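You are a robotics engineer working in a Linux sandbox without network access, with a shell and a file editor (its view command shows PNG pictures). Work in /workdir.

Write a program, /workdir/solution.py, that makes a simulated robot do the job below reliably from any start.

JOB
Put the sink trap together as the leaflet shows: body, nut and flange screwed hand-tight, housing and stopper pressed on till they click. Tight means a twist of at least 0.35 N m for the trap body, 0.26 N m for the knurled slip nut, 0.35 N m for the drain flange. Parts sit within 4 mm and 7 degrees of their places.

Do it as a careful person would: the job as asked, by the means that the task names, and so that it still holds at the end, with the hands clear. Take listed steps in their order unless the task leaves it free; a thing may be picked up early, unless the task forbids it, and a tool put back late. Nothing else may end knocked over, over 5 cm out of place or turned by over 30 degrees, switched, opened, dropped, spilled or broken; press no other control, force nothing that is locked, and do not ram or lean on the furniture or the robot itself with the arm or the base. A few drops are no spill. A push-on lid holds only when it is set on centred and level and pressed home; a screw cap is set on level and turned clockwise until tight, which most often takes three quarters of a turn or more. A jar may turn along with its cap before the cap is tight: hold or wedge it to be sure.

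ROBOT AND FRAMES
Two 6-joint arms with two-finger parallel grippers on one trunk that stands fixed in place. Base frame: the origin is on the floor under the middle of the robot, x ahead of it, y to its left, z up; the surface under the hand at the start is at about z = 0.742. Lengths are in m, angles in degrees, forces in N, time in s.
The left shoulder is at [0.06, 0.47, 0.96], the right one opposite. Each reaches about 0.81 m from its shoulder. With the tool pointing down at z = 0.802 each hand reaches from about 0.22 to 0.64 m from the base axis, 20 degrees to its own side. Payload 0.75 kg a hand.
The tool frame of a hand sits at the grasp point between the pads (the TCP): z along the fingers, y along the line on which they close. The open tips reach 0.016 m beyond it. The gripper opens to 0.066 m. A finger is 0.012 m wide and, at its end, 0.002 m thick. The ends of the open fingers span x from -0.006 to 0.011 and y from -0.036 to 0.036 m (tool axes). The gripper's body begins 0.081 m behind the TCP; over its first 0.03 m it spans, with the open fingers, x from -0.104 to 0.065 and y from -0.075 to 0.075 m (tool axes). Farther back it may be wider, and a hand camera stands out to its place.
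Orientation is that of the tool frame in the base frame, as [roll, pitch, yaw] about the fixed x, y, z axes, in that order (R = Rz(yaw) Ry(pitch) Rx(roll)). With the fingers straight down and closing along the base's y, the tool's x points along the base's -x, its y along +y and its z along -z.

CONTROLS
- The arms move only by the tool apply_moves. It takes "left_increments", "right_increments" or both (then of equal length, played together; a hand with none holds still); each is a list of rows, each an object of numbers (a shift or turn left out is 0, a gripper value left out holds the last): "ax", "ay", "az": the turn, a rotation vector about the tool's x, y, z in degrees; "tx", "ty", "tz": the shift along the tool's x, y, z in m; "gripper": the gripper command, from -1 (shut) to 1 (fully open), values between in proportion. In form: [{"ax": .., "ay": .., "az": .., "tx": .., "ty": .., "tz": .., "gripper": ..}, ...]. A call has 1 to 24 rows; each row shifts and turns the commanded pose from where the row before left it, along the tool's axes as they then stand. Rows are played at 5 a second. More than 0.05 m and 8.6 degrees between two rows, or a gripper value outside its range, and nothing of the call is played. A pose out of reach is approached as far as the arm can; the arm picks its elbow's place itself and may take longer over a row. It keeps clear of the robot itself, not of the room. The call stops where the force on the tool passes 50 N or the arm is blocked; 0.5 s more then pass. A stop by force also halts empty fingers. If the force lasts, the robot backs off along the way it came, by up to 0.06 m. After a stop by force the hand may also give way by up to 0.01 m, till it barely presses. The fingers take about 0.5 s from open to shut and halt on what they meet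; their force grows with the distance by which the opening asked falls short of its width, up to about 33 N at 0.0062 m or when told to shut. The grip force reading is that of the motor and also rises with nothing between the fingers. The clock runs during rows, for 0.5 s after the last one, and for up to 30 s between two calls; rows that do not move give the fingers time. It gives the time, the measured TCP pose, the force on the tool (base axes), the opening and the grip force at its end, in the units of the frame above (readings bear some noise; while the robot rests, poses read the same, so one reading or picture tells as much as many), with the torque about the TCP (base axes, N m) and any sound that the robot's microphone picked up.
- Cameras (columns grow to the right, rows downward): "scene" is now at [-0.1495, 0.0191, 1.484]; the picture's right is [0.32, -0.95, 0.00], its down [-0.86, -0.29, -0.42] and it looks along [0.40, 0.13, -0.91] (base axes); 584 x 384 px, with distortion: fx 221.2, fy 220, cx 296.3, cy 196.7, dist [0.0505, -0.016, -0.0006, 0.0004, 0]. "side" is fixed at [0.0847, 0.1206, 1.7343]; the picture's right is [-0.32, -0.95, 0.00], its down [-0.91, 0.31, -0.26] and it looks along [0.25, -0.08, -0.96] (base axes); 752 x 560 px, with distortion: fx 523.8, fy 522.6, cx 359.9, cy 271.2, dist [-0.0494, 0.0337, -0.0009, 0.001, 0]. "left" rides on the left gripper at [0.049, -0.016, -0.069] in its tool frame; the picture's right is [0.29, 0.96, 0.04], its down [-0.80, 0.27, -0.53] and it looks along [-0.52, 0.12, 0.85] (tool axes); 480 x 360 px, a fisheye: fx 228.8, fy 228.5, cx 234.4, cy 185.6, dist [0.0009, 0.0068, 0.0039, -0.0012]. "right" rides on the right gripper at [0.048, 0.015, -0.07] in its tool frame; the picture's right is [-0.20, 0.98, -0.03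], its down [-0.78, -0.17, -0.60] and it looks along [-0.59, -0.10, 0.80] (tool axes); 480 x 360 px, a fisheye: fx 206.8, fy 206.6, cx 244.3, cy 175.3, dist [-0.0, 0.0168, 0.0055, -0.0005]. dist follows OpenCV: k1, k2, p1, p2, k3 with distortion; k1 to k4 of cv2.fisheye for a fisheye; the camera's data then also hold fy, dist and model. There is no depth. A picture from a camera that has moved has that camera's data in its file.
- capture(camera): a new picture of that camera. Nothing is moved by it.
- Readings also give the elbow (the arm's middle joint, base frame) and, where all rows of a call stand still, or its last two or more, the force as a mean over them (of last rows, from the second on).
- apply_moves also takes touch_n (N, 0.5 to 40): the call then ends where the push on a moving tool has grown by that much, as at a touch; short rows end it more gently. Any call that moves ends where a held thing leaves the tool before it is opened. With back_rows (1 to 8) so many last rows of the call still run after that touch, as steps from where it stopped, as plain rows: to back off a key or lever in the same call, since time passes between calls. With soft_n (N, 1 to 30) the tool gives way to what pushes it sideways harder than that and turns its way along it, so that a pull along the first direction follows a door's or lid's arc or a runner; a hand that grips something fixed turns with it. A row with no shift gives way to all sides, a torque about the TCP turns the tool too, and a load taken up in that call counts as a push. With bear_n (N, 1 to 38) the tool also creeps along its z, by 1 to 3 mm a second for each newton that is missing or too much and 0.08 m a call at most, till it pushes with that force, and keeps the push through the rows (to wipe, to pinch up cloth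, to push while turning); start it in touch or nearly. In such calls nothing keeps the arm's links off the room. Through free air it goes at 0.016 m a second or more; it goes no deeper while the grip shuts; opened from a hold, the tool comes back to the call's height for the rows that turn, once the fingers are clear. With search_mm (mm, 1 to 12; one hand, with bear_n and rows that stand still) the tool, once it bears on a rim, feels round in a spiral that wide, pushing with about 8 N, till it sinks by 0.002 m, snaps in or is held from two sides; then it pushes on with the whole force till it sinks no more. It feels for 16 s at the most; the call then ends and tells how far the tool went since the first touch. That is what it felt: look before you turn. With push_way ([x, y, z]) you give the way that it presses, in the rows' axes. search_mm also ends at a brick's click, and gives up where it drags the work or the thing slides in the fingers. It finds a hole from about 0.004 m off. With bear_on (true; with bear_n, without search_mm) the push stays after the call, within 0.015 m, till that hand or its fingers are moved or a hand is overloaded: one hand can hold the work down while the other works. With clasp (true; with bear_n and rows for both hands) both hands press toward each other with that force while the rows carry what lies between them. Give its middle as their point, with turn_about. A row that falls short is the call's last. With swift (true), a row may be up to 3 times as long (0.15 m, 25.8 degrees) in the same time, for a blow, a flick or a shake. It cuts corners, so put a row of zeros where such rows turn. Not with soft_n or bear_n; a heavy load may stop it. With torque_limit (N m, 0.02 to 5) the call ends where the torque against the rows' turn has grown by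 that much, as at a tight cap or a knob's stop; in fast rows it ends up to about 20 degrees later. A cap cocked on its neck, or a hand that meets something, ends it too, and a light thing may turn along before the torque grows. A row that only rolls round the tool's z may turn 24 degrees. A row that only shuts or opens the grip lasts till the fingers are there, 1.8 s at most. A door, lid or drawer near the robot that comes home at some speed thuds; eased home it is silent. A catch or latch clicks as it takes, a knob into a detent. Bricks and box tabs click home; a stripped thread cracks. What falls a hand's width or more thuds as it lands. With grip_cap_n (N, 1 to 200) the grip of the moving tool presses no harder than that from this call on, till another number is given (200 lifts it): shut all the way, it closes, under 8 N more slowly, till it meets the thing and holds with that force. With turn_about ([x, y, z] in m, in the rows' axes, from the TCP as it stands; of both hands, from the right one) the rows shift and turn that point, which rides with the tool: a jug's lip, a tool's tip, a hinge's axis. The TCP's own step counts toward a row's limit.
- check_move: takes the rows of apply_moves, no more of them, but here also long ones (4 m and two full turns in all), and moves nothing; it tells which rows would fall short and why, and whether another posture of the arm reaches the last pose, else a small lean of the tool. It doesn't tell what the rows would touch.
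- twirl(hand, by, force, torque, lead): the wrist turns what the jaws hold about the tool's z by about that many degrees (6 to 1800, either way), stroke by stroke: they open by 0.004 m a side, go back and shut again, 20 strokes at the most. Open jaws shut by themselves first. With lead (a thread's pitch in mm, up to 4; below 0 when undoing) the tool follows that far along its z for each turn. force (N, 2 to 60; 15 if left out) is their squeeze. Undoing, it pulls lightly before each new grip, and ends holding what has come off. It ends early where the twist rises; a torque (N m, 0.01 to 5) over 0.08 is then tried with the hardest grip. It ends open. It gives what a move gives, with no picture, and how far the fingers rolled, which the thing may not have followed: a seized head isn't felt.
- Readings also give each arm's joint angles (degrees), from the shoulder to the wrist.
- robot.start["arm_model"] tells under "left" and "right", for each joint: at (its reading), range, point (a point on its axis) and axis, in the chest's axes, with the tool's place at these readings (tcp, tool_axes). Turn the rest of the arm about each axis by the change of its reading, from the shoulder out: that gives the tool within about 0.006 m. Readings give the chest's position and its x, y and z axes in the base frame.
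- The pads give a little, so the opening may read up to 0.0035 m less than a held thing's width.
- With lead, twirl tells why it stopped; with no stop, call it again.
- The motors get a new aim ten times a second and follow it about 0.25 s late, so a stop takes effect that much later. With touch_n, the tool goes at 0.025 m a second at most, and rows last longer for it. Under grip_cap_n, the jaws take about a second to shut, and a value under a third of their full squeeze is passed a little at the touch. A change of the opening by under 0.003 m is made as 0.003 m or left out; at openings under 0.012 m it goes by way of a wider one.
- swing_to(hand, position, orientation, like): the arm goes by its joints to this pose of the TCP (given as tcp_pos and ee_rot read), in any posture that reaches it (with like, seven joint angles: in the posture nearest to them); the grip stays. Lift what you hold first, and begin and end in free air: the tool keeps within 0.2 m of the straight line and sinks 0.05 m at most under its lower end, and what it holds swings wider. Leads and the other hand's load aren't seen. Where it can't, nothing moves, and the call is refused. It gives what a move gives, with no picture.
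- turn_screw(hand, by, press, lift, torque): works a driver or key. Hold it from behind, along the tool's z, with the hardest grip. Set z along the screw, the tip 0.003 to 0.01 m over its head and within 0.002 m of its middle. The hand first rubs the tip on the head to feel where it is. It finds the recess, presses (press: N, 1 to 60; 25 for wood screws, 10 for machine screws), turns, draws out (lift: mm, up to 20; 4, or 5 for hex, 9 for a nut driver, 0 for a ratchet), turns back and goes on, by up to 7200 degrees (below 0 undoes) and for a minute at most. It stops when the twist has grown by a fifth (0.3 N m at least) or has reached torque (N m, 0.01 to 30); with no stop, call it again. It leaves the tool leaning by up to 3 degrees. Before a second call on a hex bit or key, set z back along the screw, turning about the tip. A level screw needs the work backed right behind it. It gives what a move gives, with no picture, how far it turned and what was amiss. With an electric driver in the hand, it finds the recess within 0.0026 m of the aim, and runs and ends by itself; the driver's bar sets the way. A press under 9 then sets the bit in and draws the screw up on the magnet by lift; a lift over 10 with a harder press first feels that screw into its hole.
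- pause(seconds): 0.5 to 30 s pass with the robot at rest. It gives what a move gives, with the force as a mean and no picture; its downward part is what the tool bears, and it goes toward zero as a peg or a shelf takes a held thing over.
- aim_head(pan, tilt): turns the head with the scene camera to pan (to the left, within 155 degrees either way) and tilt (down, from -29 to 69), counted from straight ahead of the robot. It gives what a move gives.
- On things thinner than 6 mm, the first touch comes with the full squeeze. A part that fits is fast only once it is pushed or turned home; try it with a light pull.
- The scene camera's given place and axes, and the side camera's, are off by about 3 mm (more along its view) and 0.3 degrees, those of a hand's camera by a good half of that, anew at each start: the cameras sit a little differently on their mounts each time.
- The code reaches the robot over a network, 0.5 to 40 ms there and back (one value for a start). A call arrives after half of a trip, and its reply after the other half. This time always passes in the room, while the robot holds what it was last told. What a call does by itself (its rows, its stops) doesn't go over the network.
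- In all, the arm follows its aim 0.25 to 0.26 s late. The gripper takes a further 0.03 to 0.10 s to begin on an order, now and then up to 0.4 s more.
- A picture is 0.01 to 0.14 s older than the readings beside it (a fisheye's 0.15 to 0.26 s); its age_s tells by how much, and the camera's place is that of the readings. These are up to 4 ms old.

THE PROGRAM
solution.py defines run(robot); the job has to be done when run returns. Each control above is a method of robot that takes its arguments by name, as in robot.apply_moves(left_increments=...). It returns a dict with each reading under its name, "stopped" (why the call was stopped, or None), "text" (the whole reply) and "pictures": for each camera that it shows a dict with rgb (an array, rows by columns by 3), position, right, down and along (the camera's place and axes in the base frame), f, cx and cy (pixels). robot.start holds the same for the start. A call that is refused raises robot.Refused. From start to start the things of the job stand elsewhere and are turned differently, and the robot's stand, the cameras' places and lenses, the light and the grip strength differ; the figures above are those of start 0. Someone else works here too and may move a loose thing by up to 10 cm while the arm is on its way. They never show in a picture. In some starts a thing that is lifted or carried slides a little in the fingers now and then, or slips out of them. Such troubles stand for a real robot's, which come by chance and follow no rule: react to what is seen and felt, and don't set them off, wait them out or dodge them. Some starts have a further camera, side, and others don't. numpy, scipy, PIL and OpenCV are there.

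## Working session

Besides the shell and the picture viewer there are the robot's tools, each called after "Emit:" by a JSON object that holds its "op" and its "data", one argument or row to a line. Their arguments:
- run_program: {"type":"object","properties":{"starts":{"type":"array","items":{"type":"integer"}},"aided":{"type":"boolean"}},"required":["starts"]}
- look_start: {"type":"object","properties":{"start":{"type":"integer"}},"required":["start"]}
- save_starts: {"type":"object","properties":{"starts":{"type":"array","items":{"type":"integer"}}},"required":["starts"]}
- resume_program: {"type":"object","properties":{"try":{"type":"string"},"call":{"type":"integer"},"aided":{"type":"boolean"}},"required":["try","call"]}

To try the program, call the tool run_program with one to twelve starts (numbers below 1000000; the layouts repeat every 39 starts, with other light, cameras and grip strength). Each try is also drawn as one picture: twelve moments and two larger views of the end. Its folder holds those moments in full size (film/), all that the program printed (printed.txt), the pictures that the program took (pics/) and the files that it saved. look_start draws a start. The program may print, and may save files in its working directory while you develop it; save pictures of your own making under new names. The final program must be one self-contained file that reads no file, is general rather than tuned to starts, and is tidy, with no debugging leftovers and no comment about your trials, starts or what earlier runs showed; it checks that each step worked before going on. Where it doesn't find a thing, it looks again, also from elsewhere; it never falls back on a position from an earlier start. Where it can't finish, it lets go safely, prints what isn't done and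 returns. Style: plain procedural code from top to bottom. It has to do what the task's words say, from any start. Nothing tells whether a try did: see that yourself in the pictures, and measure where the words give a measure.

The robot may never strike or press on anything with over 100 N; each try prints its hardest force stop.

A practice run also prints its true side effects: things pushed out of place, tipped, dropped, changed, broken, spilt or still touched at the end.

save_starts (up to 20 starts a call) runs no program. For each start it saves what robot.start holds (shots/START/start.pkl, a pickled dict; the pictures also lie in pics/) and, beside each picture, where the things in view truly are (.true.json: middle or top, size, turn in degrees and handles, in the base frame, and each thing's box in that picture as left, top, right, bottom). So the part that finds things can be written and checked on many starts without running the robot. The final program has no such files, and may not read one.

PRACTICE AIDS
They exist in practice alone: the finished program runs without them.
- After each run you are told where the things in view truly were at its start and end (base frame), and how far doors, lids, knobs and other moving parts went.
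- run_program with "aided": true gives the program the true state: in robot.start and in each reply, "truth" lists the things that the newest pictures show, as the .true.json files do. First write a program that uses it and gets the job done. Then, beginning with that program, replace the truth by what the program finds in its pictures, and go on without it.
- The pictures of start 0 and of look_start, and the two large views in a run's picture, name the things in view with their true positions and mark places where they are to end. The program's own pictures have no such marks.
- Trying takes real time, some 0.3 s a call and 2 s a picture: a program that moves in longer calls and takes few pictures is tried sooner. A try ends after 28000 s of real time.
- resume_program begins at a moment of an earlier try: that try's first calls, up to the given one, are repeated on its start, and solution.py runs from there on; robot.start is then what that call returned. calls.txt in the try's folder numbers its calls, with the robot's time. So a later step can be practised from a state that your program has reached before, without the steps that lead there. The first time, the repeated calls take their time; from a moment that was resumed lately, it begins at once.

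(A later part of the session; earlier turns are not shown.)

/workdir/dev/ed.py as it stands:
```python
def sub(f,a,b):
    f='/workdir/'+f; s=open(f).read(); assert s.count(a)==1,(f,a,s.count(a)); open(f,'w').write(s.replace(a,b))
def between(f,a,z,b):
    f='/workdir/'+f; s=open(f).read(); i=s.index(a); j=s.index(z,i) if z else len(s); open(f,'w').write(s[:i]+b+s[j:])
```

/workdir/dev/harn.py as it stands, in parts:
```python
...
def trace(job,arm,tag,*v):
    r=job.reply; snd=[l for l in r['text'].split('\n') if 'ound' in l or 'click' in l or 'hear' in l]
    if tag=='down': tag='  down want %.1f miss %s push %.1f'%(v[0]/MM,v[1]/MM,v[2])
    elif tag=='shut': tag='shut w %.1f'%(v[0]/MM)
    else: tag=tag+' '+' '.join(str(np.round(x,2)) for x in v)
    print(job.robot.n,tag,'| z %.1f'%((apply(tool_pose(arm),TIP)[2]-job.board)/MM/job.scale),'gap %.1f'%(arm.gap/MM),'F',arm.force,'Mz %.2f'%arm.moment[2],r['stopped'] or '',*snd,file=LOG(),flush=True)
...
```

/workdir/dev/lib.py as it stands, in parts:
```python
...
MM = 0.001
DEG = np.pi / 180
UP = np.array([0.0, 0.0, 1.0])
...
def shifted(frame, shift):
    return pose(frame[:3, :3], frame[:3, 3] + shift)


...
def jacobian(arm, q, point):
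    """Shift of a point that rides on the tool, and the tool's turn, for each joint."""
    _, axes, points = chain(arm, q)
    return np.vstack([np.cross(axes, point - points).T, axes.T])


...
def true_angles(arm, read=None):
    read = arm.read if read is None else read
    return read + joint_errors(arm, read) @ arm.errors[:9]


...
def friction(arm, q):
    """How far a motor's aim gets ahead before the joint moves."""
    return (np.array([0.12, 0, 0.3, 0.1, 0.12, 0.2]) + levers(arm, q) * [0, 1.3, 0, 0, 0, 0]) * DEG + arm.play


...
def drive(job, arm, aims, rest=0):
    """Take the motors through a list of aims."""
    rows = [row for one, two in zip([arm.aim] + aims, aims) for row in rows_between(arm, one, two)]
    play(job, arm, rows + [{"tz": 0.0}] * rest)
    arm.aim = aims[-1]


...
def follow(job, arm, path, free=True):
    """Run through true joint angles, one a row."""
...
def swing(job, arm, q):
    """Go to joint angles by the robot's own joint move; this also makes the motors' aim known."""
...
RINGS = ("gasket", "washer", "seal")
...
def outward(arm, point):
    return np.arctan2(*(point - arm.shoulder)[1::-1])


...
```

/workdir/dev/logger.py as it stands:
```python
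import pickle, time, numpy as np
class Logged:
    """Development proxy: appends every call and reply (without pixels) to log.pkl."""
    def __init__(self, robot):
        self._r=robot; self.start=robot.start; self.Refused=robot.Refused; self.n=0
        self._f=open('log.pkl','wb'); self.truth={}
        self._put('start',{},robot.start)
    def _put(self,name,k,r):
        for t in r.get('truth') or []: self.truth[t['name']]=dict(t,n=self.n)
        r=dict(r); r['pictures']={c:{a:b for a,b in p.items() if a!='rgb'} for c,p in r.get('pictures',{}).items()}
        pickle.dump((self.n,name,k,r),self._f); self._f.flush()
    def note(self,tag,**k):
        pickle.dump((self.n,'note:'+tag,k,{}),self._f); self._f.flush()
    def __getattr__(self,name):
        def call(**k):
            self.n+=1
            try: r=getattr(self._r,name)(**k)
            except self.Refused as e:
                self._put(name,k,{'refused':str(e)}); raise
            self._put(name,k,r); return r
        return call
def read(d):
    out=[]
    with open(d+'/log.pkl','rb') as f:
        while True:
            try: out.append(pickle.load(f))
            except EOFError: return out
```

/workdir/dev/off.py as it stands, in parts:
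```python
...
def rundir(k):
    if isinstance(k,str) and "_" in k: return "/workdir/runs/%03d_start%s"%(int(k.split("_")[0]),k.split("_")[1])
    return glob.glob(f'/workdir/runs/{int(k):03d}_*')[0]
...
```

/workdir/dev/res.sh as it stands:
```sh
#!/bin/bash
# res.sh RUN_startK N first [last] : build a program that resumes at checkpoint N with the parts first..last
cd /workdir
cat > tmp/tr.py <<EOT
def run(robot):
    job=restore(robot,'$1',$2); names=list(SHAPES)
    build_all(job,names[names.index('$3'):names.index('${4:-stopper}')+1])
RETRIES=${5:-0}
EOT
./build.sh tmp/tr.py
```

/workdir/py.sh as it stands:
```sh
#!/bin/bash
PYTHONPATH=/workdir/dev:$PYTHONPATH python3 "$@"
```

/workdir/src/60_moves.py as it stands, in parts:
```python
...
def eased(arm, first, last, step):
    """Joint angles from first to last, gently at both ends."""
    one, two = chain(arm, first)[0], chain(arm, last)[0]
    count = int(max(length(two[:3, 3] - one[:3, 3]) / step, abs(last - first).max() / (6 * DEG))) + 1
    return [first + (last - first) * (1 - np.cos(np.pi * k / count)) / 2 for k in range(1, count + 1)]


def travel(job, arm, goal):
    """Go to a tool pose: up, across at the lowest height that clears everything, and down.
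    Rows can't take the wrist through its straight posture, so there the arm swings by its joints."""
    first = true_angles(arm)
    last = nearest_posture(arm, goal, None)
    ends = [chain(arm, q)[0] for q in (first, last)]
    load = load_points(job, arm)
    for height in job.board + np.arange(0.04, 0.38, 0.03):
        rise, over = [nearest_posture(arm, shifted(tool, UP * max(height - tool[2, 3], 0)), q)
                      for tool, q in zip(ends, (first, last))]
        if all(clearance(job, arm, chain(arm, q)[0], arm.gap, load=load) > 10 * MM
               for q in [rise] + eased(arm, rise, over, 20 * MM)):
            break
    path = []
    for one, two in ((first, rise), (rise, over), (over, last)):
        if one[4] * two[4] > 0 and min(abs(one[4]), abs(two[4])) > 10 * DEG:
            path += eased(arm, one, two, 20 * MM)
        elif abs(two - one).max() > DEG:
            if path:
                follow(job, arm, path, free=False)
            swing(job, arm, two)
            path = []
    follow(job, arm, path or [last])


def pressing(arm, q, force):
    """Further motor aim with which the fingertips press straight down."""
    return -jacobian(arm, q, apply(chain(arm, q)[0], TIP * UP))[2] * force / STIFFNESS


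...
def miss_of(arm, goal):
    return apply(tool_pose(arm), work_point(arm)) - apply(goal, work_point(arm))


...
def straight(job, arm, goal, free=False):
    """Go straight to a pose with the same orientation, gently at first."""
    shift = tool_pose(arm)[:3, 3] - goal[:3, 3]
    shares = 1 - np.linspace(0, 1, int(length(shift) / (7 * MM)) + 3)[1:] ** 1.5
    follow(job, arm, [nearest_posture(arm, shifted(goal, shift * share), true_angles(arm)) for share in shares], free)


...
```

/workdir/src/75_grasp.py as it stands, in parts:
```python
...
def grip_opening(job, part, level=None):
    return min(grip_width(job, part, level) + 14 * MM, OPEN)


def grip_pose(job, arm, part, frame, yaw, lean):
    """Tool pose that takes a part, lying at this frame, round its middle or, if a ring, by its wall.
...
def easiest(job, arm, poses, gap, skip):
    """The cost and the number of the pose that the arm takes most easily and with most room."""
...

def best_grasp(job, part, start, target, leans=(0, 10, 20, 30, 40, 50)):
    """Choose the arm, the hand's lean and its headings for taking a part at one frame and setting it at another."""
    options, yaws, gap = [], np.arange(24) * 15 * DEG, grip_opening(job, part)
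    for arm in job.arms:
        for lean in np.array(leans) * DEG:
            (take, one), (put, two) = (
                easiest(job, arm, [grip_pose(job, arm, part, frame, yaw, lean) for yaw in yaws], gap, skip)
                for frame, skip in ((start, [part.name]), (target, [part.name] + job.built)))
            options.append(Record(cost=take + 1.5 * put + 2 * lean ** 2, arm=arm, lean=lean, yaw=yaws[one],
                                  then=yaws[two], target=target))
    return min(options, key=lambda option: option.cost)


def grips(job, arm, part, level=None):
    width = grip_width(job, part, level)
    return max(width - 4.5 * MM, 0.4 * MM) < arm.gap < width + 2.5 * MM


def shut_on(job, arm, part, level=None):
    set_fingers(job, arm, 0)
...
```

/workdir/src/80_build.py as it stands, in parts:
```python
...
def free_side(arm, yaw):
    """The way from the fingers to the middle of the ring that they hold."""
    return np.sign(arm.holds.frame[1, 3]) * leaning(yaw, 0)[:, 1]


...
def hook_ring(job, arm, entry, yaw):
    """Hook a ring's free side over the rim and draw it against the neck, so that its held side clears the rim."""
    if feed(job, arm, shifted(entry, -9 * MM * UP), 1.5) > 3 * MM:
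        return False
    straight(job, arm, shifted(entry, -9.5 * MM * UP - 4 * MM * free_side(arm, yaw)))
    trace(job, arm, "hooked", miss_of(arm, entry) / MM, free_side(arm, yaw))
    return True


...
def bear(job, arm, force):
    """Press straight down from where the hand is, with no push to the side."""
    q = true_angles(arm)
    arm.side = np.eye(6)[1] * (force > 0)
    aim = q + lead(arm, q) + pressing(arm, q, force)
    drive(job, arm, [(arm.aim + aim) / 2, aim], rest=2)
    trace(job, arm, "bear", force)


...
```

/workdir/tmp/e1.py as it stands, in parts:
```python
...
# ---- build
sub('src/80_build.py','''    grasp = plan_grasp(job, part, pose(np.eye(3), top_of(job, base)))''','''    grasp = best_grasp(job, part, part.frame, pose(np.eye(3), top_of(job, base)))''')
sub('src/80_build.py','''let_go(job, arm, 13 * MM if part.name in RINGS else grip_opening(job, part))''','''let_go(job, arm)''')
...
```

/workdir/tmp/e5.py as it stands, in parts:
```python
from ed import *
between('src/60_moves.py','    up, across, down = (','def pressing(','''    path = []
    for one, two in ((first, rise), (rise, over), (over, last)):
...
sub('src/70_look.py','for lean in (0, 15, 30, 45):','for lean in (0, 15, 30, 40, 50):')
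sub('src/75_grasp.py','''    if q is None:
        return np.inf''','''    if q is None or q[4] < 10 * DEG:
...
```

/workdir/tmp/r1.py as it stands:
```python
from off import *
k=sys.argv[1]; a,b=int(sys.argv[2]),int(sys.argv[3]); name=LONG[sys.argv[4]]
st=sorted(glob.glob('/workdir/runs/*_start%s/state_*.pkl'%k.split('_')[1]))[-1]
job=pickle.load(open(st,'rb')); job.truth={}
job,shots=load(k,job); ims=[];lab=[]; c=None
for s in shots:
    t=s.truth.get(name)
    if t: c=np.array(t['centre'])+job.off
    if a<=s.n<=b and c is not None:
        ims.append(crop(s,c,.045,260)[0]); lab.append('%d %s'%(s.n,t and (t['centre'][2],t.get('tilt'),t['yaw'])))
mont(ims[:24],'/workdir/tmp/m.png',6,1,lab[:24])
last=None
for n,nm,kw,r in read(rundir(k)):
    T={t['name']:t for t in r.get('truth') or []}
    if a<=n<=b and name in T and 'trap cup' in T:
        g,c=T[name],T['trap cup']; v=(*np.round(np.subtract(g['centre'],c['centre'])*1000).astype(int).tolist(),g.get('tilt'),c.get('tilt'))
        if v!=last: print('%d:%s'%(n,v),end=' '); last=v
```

```bash
cd /workdir && cat > dev/tr.sh <<'EOF'
#!/bin/bash
# tr.sh RUN [first last]: short trace
awk -v a=${2:-0} -v b=${3:-99999} '{if ($1+0>0) n=$1} n>=a && n<=b' /workdir/runs/$1/trace.txt | grep -v ' down \|found\| fit \| turn \| bear \|reached\| shut ' | sed 's/ | z .* F / F/' | cut -c1-150
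EOF
chmod +x dev/tr.sh; dev/tr.sh 040_start3 0 1168 | head -60; grep ' turn ' runs/040_start3/trace.txt | awk '{printf "%s:%s/%s ", $1,$3,$NF} END {print ""}'
```

```text
179 ===== take gasket left 0.0 330.0 330.0 0.61 F[ 0.90 -0.40 -2.70] Mz 0.01 
214 hooked [ 0.01  1.47 -8.39] [-0.50 -0.87 -0.00] F[ 4.10 -5.50 -1.10] Mz 0.07 
221 ring seen 7.0 3.04 80.54 F[ 1.90 -2.60 -1.30] Mz 0.01 
245 ring felt -0.58 F[ 1.60 -0.90 19.90] Mz 0.00 
253 ring seen 1.5 2.5 -53.13 F[ 1.00  0.60 -1.50] Mz -0.02 
  true strainer [ 1.05  0.00  7.83] yaw -24.0 tilt 0 @ 253
  true gasket [ 1.05 -1.05 40.29] yaw -93.0 tilt 0 @ 253
253 ===== take body right 30.0 45.0 60.0 1.5 F[ 1.70  0.40 -0.90] Mz -0.04 
294 rests -0.27 F[ 0.80  0.60  4.30] Mz 0.02 
  true gasket [  0.00   0.00  39.24] yaw -177.0 tilt 0 @ 508
  true body [-0.10  0.82 42.22] yaw -155.0 tilt 0 @ 508
508 ===== take pipe left 10.0 330.0 315.0 0.5 F[-1.00  1.10 -0.50] Mz -0.01 
565 rests -0.92 F[ 2.00 -2.40 10.30] Mz 0.02 
  true body [-0.26 -0.31 42.22] yaw -154.0 tilt 0 @ 567
  true pipe [  0.00   0.00  66.42] yaw -11.0 tilt 0 @ 567
567 ===== take washer left 0.0 345.0 15.0 0.62 F[ 0.80 -0.70 -1.50] Mz -0.02 
603 hooked [-1.25  3.78 -6.60] [ 0.26 -0.97 -0.00] F[ 4.30 -8.00  0.10] Mz 0.02 
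610 ring seen 0.0 0.0 0.0 F[ 3.20 -2.30 -0.20] Mz 0.03 
630 ring felt 35.31 F[-0.90 -2.70 17.60] Mz 0.03 
638 ring seen 0.0 0.0 0.0 F[-2.50  2.40  0.90] Mz 0.01 
663 ring felt -0.92 F[-0.10  0.30 15.40] Mz 0.01 
671 ring seen 0.0 0.0 0.0 F[ 2.80 -3.20 -0.90] Mz 0.01 
  true pipe [ 0.00 -1.05 66.42] yaw -10.0 tilt 0 @ 671
  true washer [ 0.00 -1.05 98.81] yaw 122.0 tilt 0 @ 671
671 ===== take nut left 30.0 315.0 315.0 2.56 F[ 2.80 -3.20 -0.90] Mz 0.01 
721 rests 0.92 F[-1.80  1.20  7.00] Mz 0.04 
  true washer [  0.00   0.00  98.81] yaw 80.0 tilt 0 @ 955
  true nut [  0.00   0.00  90.70] yaw -1.0 tilt 0 @ 955
955 ===== take housing left 20.0 15.0 315.0 1.11 F[-2.80  2.60 -1.50] Mz -0.01 
999 rests 0.48 F[ 0.00  0.00  6.40] Mz 0.01 
  true nut [  0.00   0.00  90.70] yaw -1.0 tilt 0 @ 1034
  true housing [ -1.05  -1.05 127.59] yaw -31.0 tilt 0 @ 1034
1034 ===== take seal left 10.0 330.0 330.0 1.19 F[ 1.20 -0.80 -2.20] Mz 0.00 
1079 hooked [ 1.71  2.42 -9.03] [-0.50 -0.87 -0.00] F[ 4.20 -6.70  0.50] Mz 0.06 
1086 ring seen 0.0 0.0 0.0 F[-1.80  3.60 -0.80] Mz -0.02 
1105 ring felt -0.61 F[ 3.10 -1.20 17.20] Mz 0.03 
1113 ring seen 0.0 0.0 0.0 F[-2.20  2.50  0.70] Mz -0.02 
  true housing [   0.00    0.00  127.59] yaw -30.0 tilt 0 @ 1113
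  true seal [   0.00    0.00  160.43] yaw -94.0 tilt 0 @ 1113
1113 ===== take flange left 10.0 300.0 315.0 0.67 F[-2.20  2.50  0.70] Mz -0.02 
1161 rests 0.57 F[ 0.90 -1.70  9.60] Mz 0.01 
  true cup [ 411.00   66.00  743.31] yaw 67.0 tilt 0 @ 1169
  true strainer [-4.21 -1.05  7.83] yaw -108.0 tilt 0 @ 569
  true gasket [-1.05  0.00 39.24] yaw 146.0 tilt 0 @ 1169
  true body [-0.18  0.28 42.22] yaw 163.0 tilt 0 @ 1169
  true pipe [-1.05  1.05 66.42] yaw -52.0 tilt 0 @ 1169
  true washer [  0.00   0.00  98.81] yaw 81.0 tilt 0 @ 1167
  true nut [  0.00   0.00  90.70] yaw -1.0 tilt 0 @ 1169
  true housing [ -1.05   1.05 127.59] yaw -30.0 tilt 0 @ 1169
  true seal [   0.00    1.05  160.43] yaw -93.0 tilt 0 @ 1169
  true flange [ -1.05   1.05 159.75] yaw 51.0 tilt 0 @ 1169
  true stopper [  35.80 -400.11   -4.95] yaw 37.0 tilt 0 @ 1169
322:45.0/0.06 323:90.0/0.06 324:135.0/0.10 325:180.0/0.04 326:225.0/0.05 327:270.0/0.09 328:310.72/0.06 354:355.72/0.03 355:400.72/0.05 356:445.72/0.05 357:490.72/0.09 358:535.72/0.08 359:580.72/0.07 360:621.65/0.05 386:666.65/0.05 387:711.65/0.09 388:756.65/0.05 389:801.65/0.11 390:846.65/0.07 391:891.65/0.04 392:932.01/0.08 418:977.01/0.05 419:1022.01/0.07 420:1067.01/0.06 421:1112.01/0.11 422:1157.01/0.09 423:1202.01/0.24 424:1243.86/0.31 480:1249.86/0.21 481:1251.86/0.39 482:1253.86/0.53 483:1254.36/0.59 752:45.0/0.03 753:90.0/0.06 754:135.0/0.06 755:180.0/-0.01 756:225.0/0.05 757:270.0/0.07 758:311.09/0.05 791:356.09/0.06 792:401.09/0.06 793:446.09/0.05 794:491.09/0.06 795:536.09/0.07 796:581.09/0.05 797:622.2/0.04 830:667.2/0.03 831:712.2/0.03 832:757.2/0.04 833:802.2/0.04 834:847.2/0.06 835:892.2/0.03 836:933.2/0.05 869:978.2/0.03 870:1023.2/0.06 871:1068.2/0.05 872:1113.2/0.02 873:1158.2/0.20 874:1203.2/0.27 930:1209.2/0.55 931:1209.7/0.53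 
```

View /workdir/runs/040_start3/film.png

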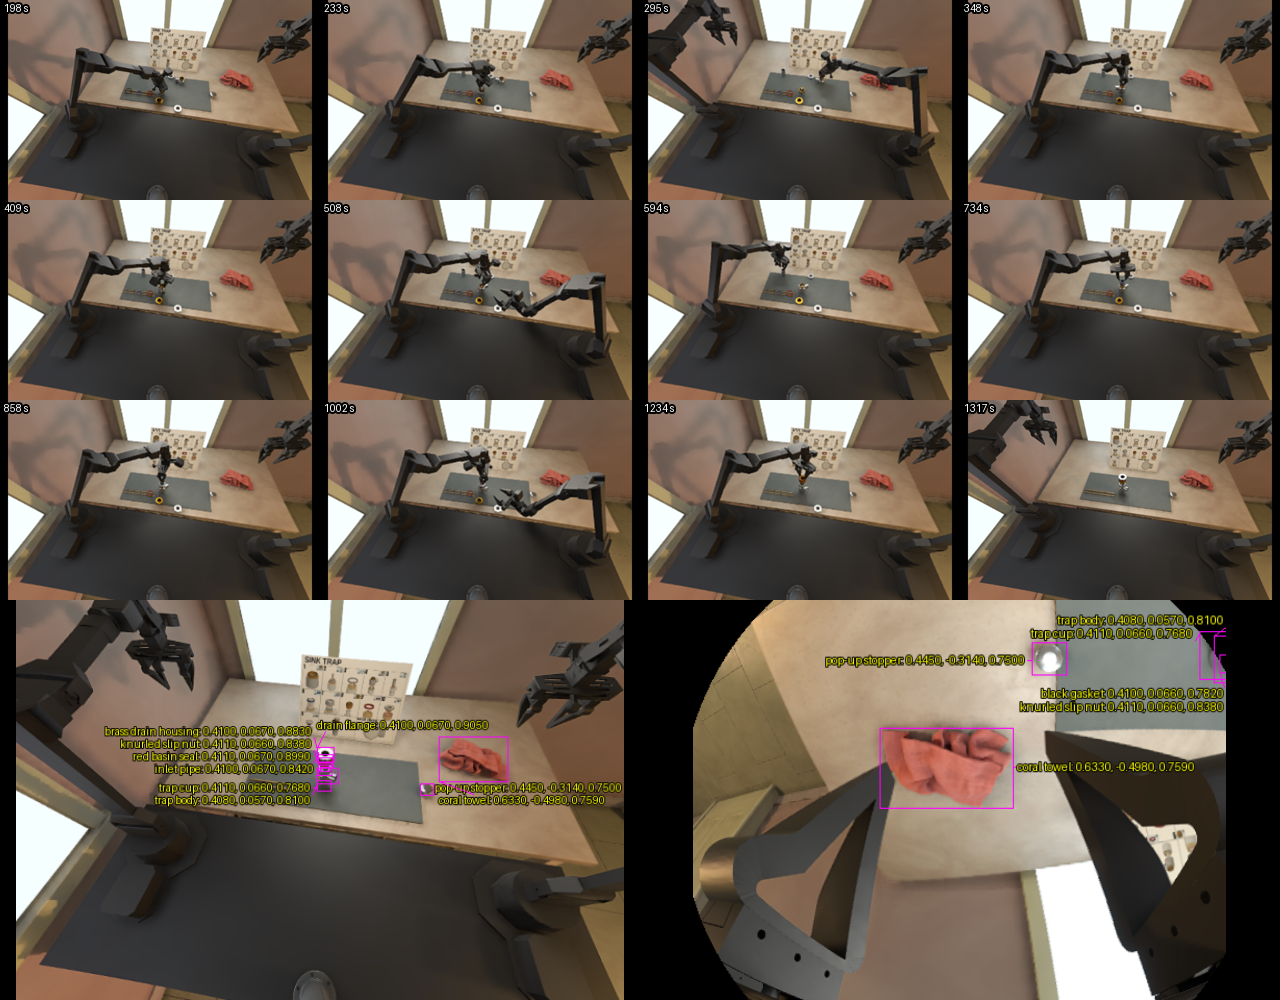

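```bash
cd /workdir && cat > tmp/x.py <<'EOF'
from off import *
L=read(rundir('40_3')); last=None
for n,nm,kw,r in L:
    if nm=='swing_to': print(n,kw['hand'],np.round(kw['position'],3),np.round(kw['orientation']),np.round(kw['like']),'from',last[kw['hand']+'_joint angles'],last[kw['hand']+'_tcp_pos'],r.get('refused') or (r['t']-last['t'],r[kw['hand']+'_joint angles']))
    if 'left_tcp_pos' in r: last=r
EOF
./py.sh tmp/x.py; ./py.sh tmp/r1.py 40_3 208 250 gasket; echo; ./py.sh tmp/r1.py 40_3 1072 1105 seal; echo;  ./py.sh tmp/r1.py 40_3 596 671 washer; echo; awk '$1>=596 && $1<=603 || $1>=619 && $1<=630' runs/040_start3/trace.txt | cut -c1-140; grep -n PARKED src/50_survey.py | head -1
```

```text
437 right [ 0.31 -0.04  0.87] [-92.00  88.00 -31.00] [ 58.00  38.00   0.00 129.00  -3.00 -77.00  -1.00] from [5.7, 0.0, 0.0, 85.0, -3.2, 90.0, -0.8] [0.4348, -0.4437, 1.0873] (4.0, [58.1, 38.5, 0.0, 128.9, -3.2, -76.9, -1.1])
507 right [ 0.43 -0.44  1.10] [-177.00    7.00 -174.00] [ 5.00 -1.00  0.00 84.00 -3.00 90.00 -1.00] from [57.8, 42.2, 0.0, 127.3, -4.0, -78.9, -1.1] [0.3147, -0.0403, 0.8445] (4.100000000000023, [5.6, 0.3, 0.0, 85.3, -2.7, 89.5, -1.0])
885 right [ 0.32 -0.04  0.86] [-97.00  88.00 -36.00] [ 58.00  38.00   0.00 129.00  -3.00 -77.00  -1.00] from [5.5, 0.3, 0.0, 84.9, -2.9, 90.0, -0.9] [0.4357, -0.4439, 1.086] (4.0, [57.8, 38.5, 0.0, 128.7, -3.1, -76.2, -1.0])
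954 right [ 0.44 -0.45  1.10] [-177.00    7.00 -174.00] [ 5.00 -1.00  0.00 84.00 -3.00 90.00 -1.00] from [58.4, 42.4, 0.0, 127.0, -2.5, -79.2, -1.1] [0.3152, -0.0389, 0.8458] (4.0, [5.5, 0.2, 0.0, 85.5, -2.9, 89.2, -1.1])
1168 right [ 0.32 -0.04  0.92] [-11.00  80.00  50.00] [ 58.00  35.00   0.00 129.00  -3.00 -85.00  -1.00] from [5.4, 0.8, 0.0, 84.9, -3.0, 89.6, -0.9] [0.4385, -0.4446, 1.083] it found no way there; nothing moved
1172 right [ 0.43 -0.45  1.09] [-177.00    6.00 -173.00] [ 6.00 -1.00  0.00 85.00 -3.00 89.00 -1.00] from [5.5, 1.2, 0.0, 80.5, -3.0, 93.6, -0.9] [0.4384, -0.4444, 1.103] (0.8000000000001819, [5.5, 0.4, 0.0, 85.0, -3.0, 90.1, -1.0])
1176 left [ 0.44  0.50  1.10] [ 178.00    8.00 -177.00] [-3.00 -1.00  0.00 84.00 -2.00 89.00  0.00] from [-3.7, 1.1, 0.0, 83.7, -2.1, 89.4, -0.5] [0.443, 0.5024, 1.0871] (0.7999999999999545, [-3.2, 0.9, 0.0, 84.0, -2.3, 89.1, -0.1])
208:(0, -1, 33, 8, 0) 209:(0, -1, 30, 8, 0) 210:(0, -1, 29, 8, 0) 211:(0, -1, 27, 8, 0) 212:(0, -2, 26, 8, 0) 213:(0, -1, 25, 8, 0) 214:(0, 0, 25, 8, 0) 215:(0, 0, 21, 8, 0) 236:(0, 0, 19, 4, 0) 237:(0, 0, 19, 0, 0) 238:(1, 0, 18, 0, 0) 239:(1, 0, 17, 0, 0) 240:(1, 0, 16, 0, 0) 241:(1, -1, 15, 0, 0) 242:(1, 0, 15, 0, 0) 244:(1, 0, 15, 1, 0) 246:(1, -1, 15, 0, 0) 
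1072:(-1, -1, 147, 9, 0) 1073:(-1, -1, 145, 9, 0) 1075:(-1, -1, 143, 9, 0) 1076:(-1, -1, 141, 9, 0) 1077:(-3, -1, 138, 9, 0) 1078:(-2, -2, 137, 9, 0) 1079:(0, 1, 136, 9, 0) 1080:(0, 0, 133, 3, 0) 1097:(0, 0, 132, 3, 0) 1098:(0, 0, 132, 2, 0) 1099:(0, 0, 132, 1, 0) 1100:(0, -1, 131, 0, 0) 1101:(0, 0, 131, 1, 0) 1102:(1, 0, 131, 0, 0) 1103:(1, 0, 131, 1, 0) 1104:(1, 0, 131, 0, 0) 1105:(1, 0, 131, 1, 0) 
596:(2, 0, 120, 8, 0) 597:(2, -1, 119, 8, 0) 598:(2, -1, 117, 8, 0) 599:(1, 0, 115, 8, 0) 600:(1, -1, 113, 8, 0) 601:(1, -1, 112, 8, 0) 602:(1, -1, 111, 7, 0) 603:(0, 3, 114, 6, 0) 604:(0, 0, 107, 14, 0) 621:(0, 0, 106, 13, 0) 622:(0, 1, 106, 13, 0) 623:(0, 0, 106, 12, 0) 624:(1, 0, 106, 12, 0) 627:(1, 0, 106, 11, 0) 630:(1, 0, 105, 11, 0) 631:(1, 0, 105, 10, 0) 651:(0, -1, 105, 10, 0) 652:(0, -1, 105, 9, 0) 653:(1, -1, 72, 0, 0) 654:(1, 0, 72, 0, 0) 655:(1, -1, 72, 0, 0) 656:(1, 0, 72, 0, 0) 660:(0, -1, 72, 0, 0) 
596 fit washer x1 held score 0.68 moved [-0.09  0.01  0.02] tilt [ 2.45 -7.10] z 149.6 | err [-0.97 -0.25  0.48] ttilt 8 yaw 129.0
596 fit washer x1 held score 0.68 moved [-0.17  0.01  0.21] tilt [ 2.65 -7.44] z 149.8 | err [-1.04 -0.27  0.67] ttilt 8 yaw 129.0
597   down want 2.0 miss [ 0.60  0.01  8.36] push 1.0 | z 152.9 gap 2.5 F [ 0.20 -0.40  1.40] Mz 0.01 
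598   down want 2.0 miss [ 0.21  0.11  6.45] push 0.6 | z 150.9 gap 2.5 F [ 1.70 -0.70  1.00] Mz -0.01 
599   down want 2.0 miss [ 0.09  0.53  4.15] push 0.1 | z 148.5 gap 2.5 F [ 0.80 -0.50  1.90] Mz -0.03 
600   down want 2.0 miss [ 0.14 -0.19  2.55] push 0.3 | z 146.8 gap 2.5 F [ 0.80  0.10  2.10] Mz -0.01 
601   down want 2.0 miss [ 0.04 -0.49  0.86] push 0.3 | z 145.0 gap 2.5 F [ 0.10 -0.60  0.90] Mz 0.03 
602   down want 1.2 miss [ 0.15 -0.52 -0.43] push 0.1 | z 143.6 gap 2.5 F [ 1.30 -0.70  4.50] Mz -0.02 
603 hooked [-1.25  3.78 -6.60] [ 0.26 -0.97 -0.00] | z 146.3 gap 2.5 F [ 4.30 -8.00  0.10] Mz 0.02 
619   down want 2.0 miss [ 0.39 -0.43  4.40] push 1.2 | z 147.7 gap 32.0 F [ 0.90 -0.70  2.20] Mz -0.04 
620   down want 2.0 miss [-0.41 -0.38  1.50] push 0.1 | z 144.6 gap 32.0 F [ 0.80 -0.30  2.40] Mz 0.00 
621   down want 1.5 miss [-0.16 -0.63  0.08] push 0.1 | z 143.1 gap 32.0 F [ 0.80 -0.20  1.30] Mz 0.00 
622   down want 2.0 miss [-0.14 -0.54 40.07] push 0.5 | z 142.0 gap 32.0 F [ 0.00  0.00  3.00] Mz -0.01 
623   down want 2.0 miss [-0.09 -0.99 38.77] push 0.6 | z 140.7 gap 32.0 F [ 0.70 -3.10  7.20] Mz 0.03 
624   down want 2.0 miss [ 0.24 -1.29 38.45] push 2.3 | z 140.3 gap 32.0 F [ 1.00 -2.90 10.60] Mz 0.03 
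625   down want 2.0 miss [ 0.28 -1.36 38.33] push 4.1 | z 140.2 gap 32.0 F [ 2.10 -4.00 11.90] Mz 0.04 
626   down want 2.0 miss [ 0.14 -1.60 38.01] push 5.8 | z 139.9 gap 32.0 F [ 1.70 -2.20 13.30] Mz -0.02 
627   down want 2.0 miss [ 0.19 -1.55 37.87] push 7.7 | z 139.7 gap 32.0 F [ 0.50 -2.10 14.10] Mz 0.03 
628   down want 2.0 miss [ 0.22 -1.56 37.66] push 9.5 | z 139.5 gap 32.0 F [ 0.70 -2.90 15.40] Mz 0.02 
629   down want 2.0 miss [ 0.36 -1.70 37.55] push 11.4 | z 139.4 gap 32.0 F [ 0.20 -1.70 16.00] Mz 0.00 
630   down want 2.0 miss [ 0.29 -1.46 37.34] push 13.2 | z 139.2 gap 32.0 F [-0.90 -2.70 17.60] Mz 0.03 
630 reached 100.8 | z 139.2 gap 32.0 F [-0.90 -2.70 17.60] Mz 0.03 
630 ring felt 35.31 | z 139.2 gap 32.0 F [-0.90 -2.70 17.60] Mz 0.03 
5:PARKED = np.array([5, 0, 85, 0, 90, 0]) * DEG
```

View /workdir/tmp/m.png

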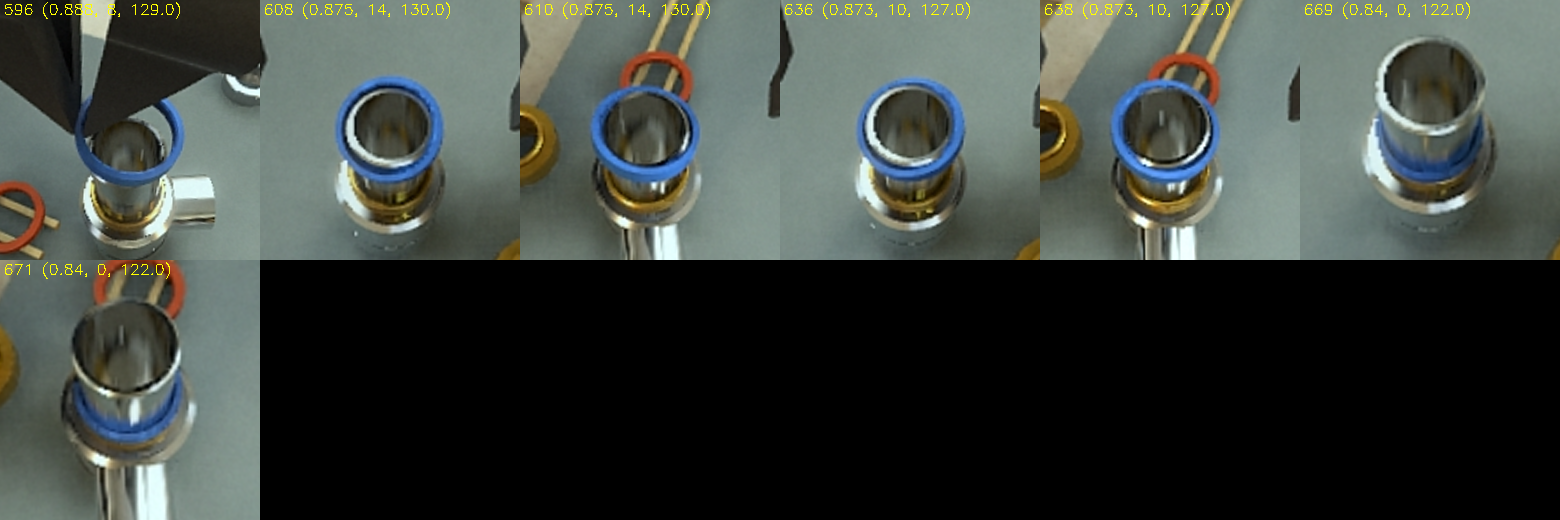

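```bash
cd /workdir && cat > tmp/e.py <<'EOF'
from ed import *
between('src/60_moves.py','''    path = []
    for one, two in ((first, rise)''','\n\ndef pressing','''    path = eased(arm, first, rise, 20 * MM) + eased(arm, rise, over, 20 * MM) + eased(arm, over, last, 20 * MM)
    if any(q[4] * first[4] < 0 for q in path):
        path = [q for q in path if abs(q[4]) > 15 * DEG] + [last]
    rows = []
    for before, q in zip([first] + path, path):
        if before[4] * q[4] < 0:
            follow(job, arm, rows or [before], free=False)
            swing(job, arm, q)
            rows = []
        rows.append(q)
    follow(job, arm, rows)
''')
between('src/75_grasp.py','def best_grasp','def grips','''def best_grasp(job, part, start, target, leans=(0, 10, 20, 30, 40, 50)):
    """Choose the arm, the hand's lean and its headings for taking a part at one frame and setting it at another.
    A ring is set down with the hand heading outward, so that the arm's first joint alone can draw it aside."""
    options, gap = [], grip_opening(job, part)
    ends = (start, [part.name], 24), (target, [part.name] + job.built, 1 if part.name in RINGS else 24)
    for arm in job.arms:
        for lean in np.array(leans) * DEG:
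            costs, headings = [], []
            for frame, skip, count in ends:
                yaws = outward(arm, frame[:3, 3]) + np.arange(count) * 15 * DEG
                cost, k = easiest(job, arm, [grip_pose(job, arm, part, frame, yaw, lean) for yaw in yaws], gap, skip)
                costs.append(cost)
                headings.append(yaws[k])
            options.append(Record(cost=costs[0] + 1.5 * costs[1] + 2 * lean ** 2, arm=arm, lean=lean,
                                  yaw=headings[0], then=headings[1], target=target))
    return min(options, key=lambda option: option.cost)


''')
sub('src/80_build.py','''    straight(job, arm, shifted(entry, -9.5 * MM * UP - 4 * MM * free_side(arm, yaw)))
''','''    q = true_angles(arm)
    sweep = jacobian(arm, q, entry[:3, 3])[:3, 0] @ free_side(arm, yaw)
    pull = -(4 * MM + miss_of(arm, entry) @ free_side(arm, yaw)) / sweep
    slack, arm.side[0] = (np.sign(pull) - arm.side[0]) * friction(arm, q)[0], np.sign(pull)
    drive(job, arm, [arm.aim + (pull + slack) * share * np.eye(6)[0] for share in (0.5, 1)], rest=1)
''')
EOF
./py.sh tmp/e.py; dev/res.sh 040_start3 1113 flange
```

```text
(no output)
```

Emit:
{"op": "resume_program", "data": {
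  "try": "040_start3",
  "call": 1113,
  "aided": true
}}

```text
start 3: the program ran to its end; ended at 1663 s after 359 calls; force stops 0; side effects: none; picture: runs/041_start3/film.png
truly, at the start (base frame, m): trap cup middle [0.469, 0.057, 0.768], turned 173.0 degrees; hair strainer middle [0.421, -0.045, 0.77], turned -40.0 degrees; black gasket middle [0.376, 0.32, 0.753], turned -92.0 degrees; inlet pipe middle [0.556, 0.24, 0.779], turned 4.0 degrees; blue slip washer middle [0.373, 0.232, 0.754], turned 101.0 degrees; red basin seal middle [0.38, 0.151, 0.754], turned -94.0 degrees; trap body middle [0.533, -0.061, 0.77], turned -4.0 degrees; knurled slip nut middle [0.577, 0.015, 0.752], turned 119.0 degrees; brass drain housing middle [0.316, 0.072, 0.762], turned 29.0 degrees; drain flange middle [0.285, -0.064, 0.747], turned 36.0 degrees; pop-up stopper middle [0.445, -0.314, 0.75], turned 37.0 degrees; plumbing board middle [0.443, 0.036, 0.744], turned -90.0 degrees
truly, at the end (base frame, m): trap cup middle [0.412, 0.066, 0.768], turned 67.0 degrees; black gasket middle [0.412, 0.065, 0.782], turned 145.0 degrees; inlet pipe middle [0.412, 0.065, 0.842], turned -52.0 degrees; trap body middle [0.409, 0.056, 0.81], turned 163.0 degrees; knurled slip nut middle [0.412, 0.066, 0.838], turned -1.0 degrees; brass drain housing middle [0.412, 0.065, 0.883], turned -31.0 degrees; drain flange middle [0.412, 0.065, 0.899], turned -39.0 degrees; pop-up stopper middle [0.412, 0.065, 0.907], turned -79.0 degrees; coral towel middle [0.633, -0.498, 0.759], its own corners [[0.593, -0.385, 0.743], [0.554, -0.493, 0.744], [0.535, -0.612, 0.745], [0.624, -0.404, 0.78]], 29% lying open
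flange done at 1534 s checkpoint 1371
stopper done at 1650 s checkpoint 1464
The trap is put together.
```

```bash
cd /workdir; dev/tr.sh 041_start3; grep ' turn ' runs/041_start3/trace.txt | awk '{printf "%d/%s ", $3,$NF} END {print ""}'; grep -i "snap\|click\|heard" runs/04[01]_start3/trace.txt | cut -c1-190; awk '$1>=1452' runs/041_start3/trace.txt | cut -c1-120 | grep bear
```

```text
1113 ===== take flange left 10.0 -52.04 -49.03 0.66 F[-2.20  2.50  0.70] Mz -0.02 
1151 rests 0.49 F[ 1.10 -1.40  8.50] Mz 0.02 
  true seal [   0.00    0.00  160.43] yaw -94.0 tilt 0 @ 1371
  true flange [   0.00    0.00  153.43] yaw -39.0 tilt 0 @ 1371
1371 ===== take stopper right 30.0 172.68 56.99 2.07 F[ 0.74  0.18 -1.81] Mz 0.00 
1435 rests -1.75 F[ 0.30  0.50  1.50] Mz -0.03 
  true flange [  0.00  -1.05 153.43] yaw -39.0 tilt 0 @ 1464
  true stopper [  0.00  -1.05 160.36] yaw -79.0 tilt 0 @ 1464
45/0.07 90/0.03 135/0.03 180/0.00 225/0.01 270/0.04 310/-0.01 355/0.05 400/0.06 445/0.04 490/0.02 535/0.07 580/0.07 621/0.04 666/0.01 711/0.01 756/0.02 762/0.03 768/0.06 774/0.06 780/0.07 786/0.04 792/0.03 798/0.03 804/0.02 810/0.05 816/0.04 822/0.04 828/0.05 834/0.03 840/0.05 846/0.04 852/0.03 858/0.05 864/0.05 870/0.04 876/0.08 882/0.07 888/0.04 894/0.06 900/0.01 906/0.02 912/0.05 918/0.03 924/0.07 930/0.04 936/0.03 942/0.05 948/0.04 954/0.07 960/0.04 966/0.04 972/0.08 978/0.02 984/0.07 990/0.04 996/0.06 1002/0.02 1008/0.03 1014/0.05 1020/0.06 1026/0.02 1032/0.01 1038/0.00 1044/0.05 1050/0.01 1056/0.10 1062/0.09 1068/0.04 1074/0.01 1080/0.07 1086/0.05 1092/0.09 1098/0.09 1104/0.10 1110/0.07 1116/0.08 1122/0.07 1128/0.08 1134/0.07 1140/0.07 1146/0.06 1152/0.06 1158/0.32 1160/0.46 1162/0.59 1162/0.57 
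runs/040_start3/trace.txt:1031 bear 19 | z 158.8 gap 36.4 F [-0.27  0.42 29.54] Mz 0.00  heard: snap
runs/041_start3/trace.txt:1461 bear 10 | z 183.0 gap 14.0 F [-3.29  4.43 17.02] Mz 0.01  heard: snap
1459 bear 4 | z 184.1 gap 14.0 F [ 0.32 -0.39 11.58] Mz 0.03 
1460 bear 7 | z 184.3 gap 14.0 F [-1.63  2.21 11.76] Mz -0.01 
1461 bear 10 | z 183.0 gap 14.0 F [-3.29  4.43 17.02] Mz 0.01  heard: snap
1462 bear 0 | z 183.3 gap 14.0 F [ 0.58 -1.44  4.56] Mz 0.03 
```

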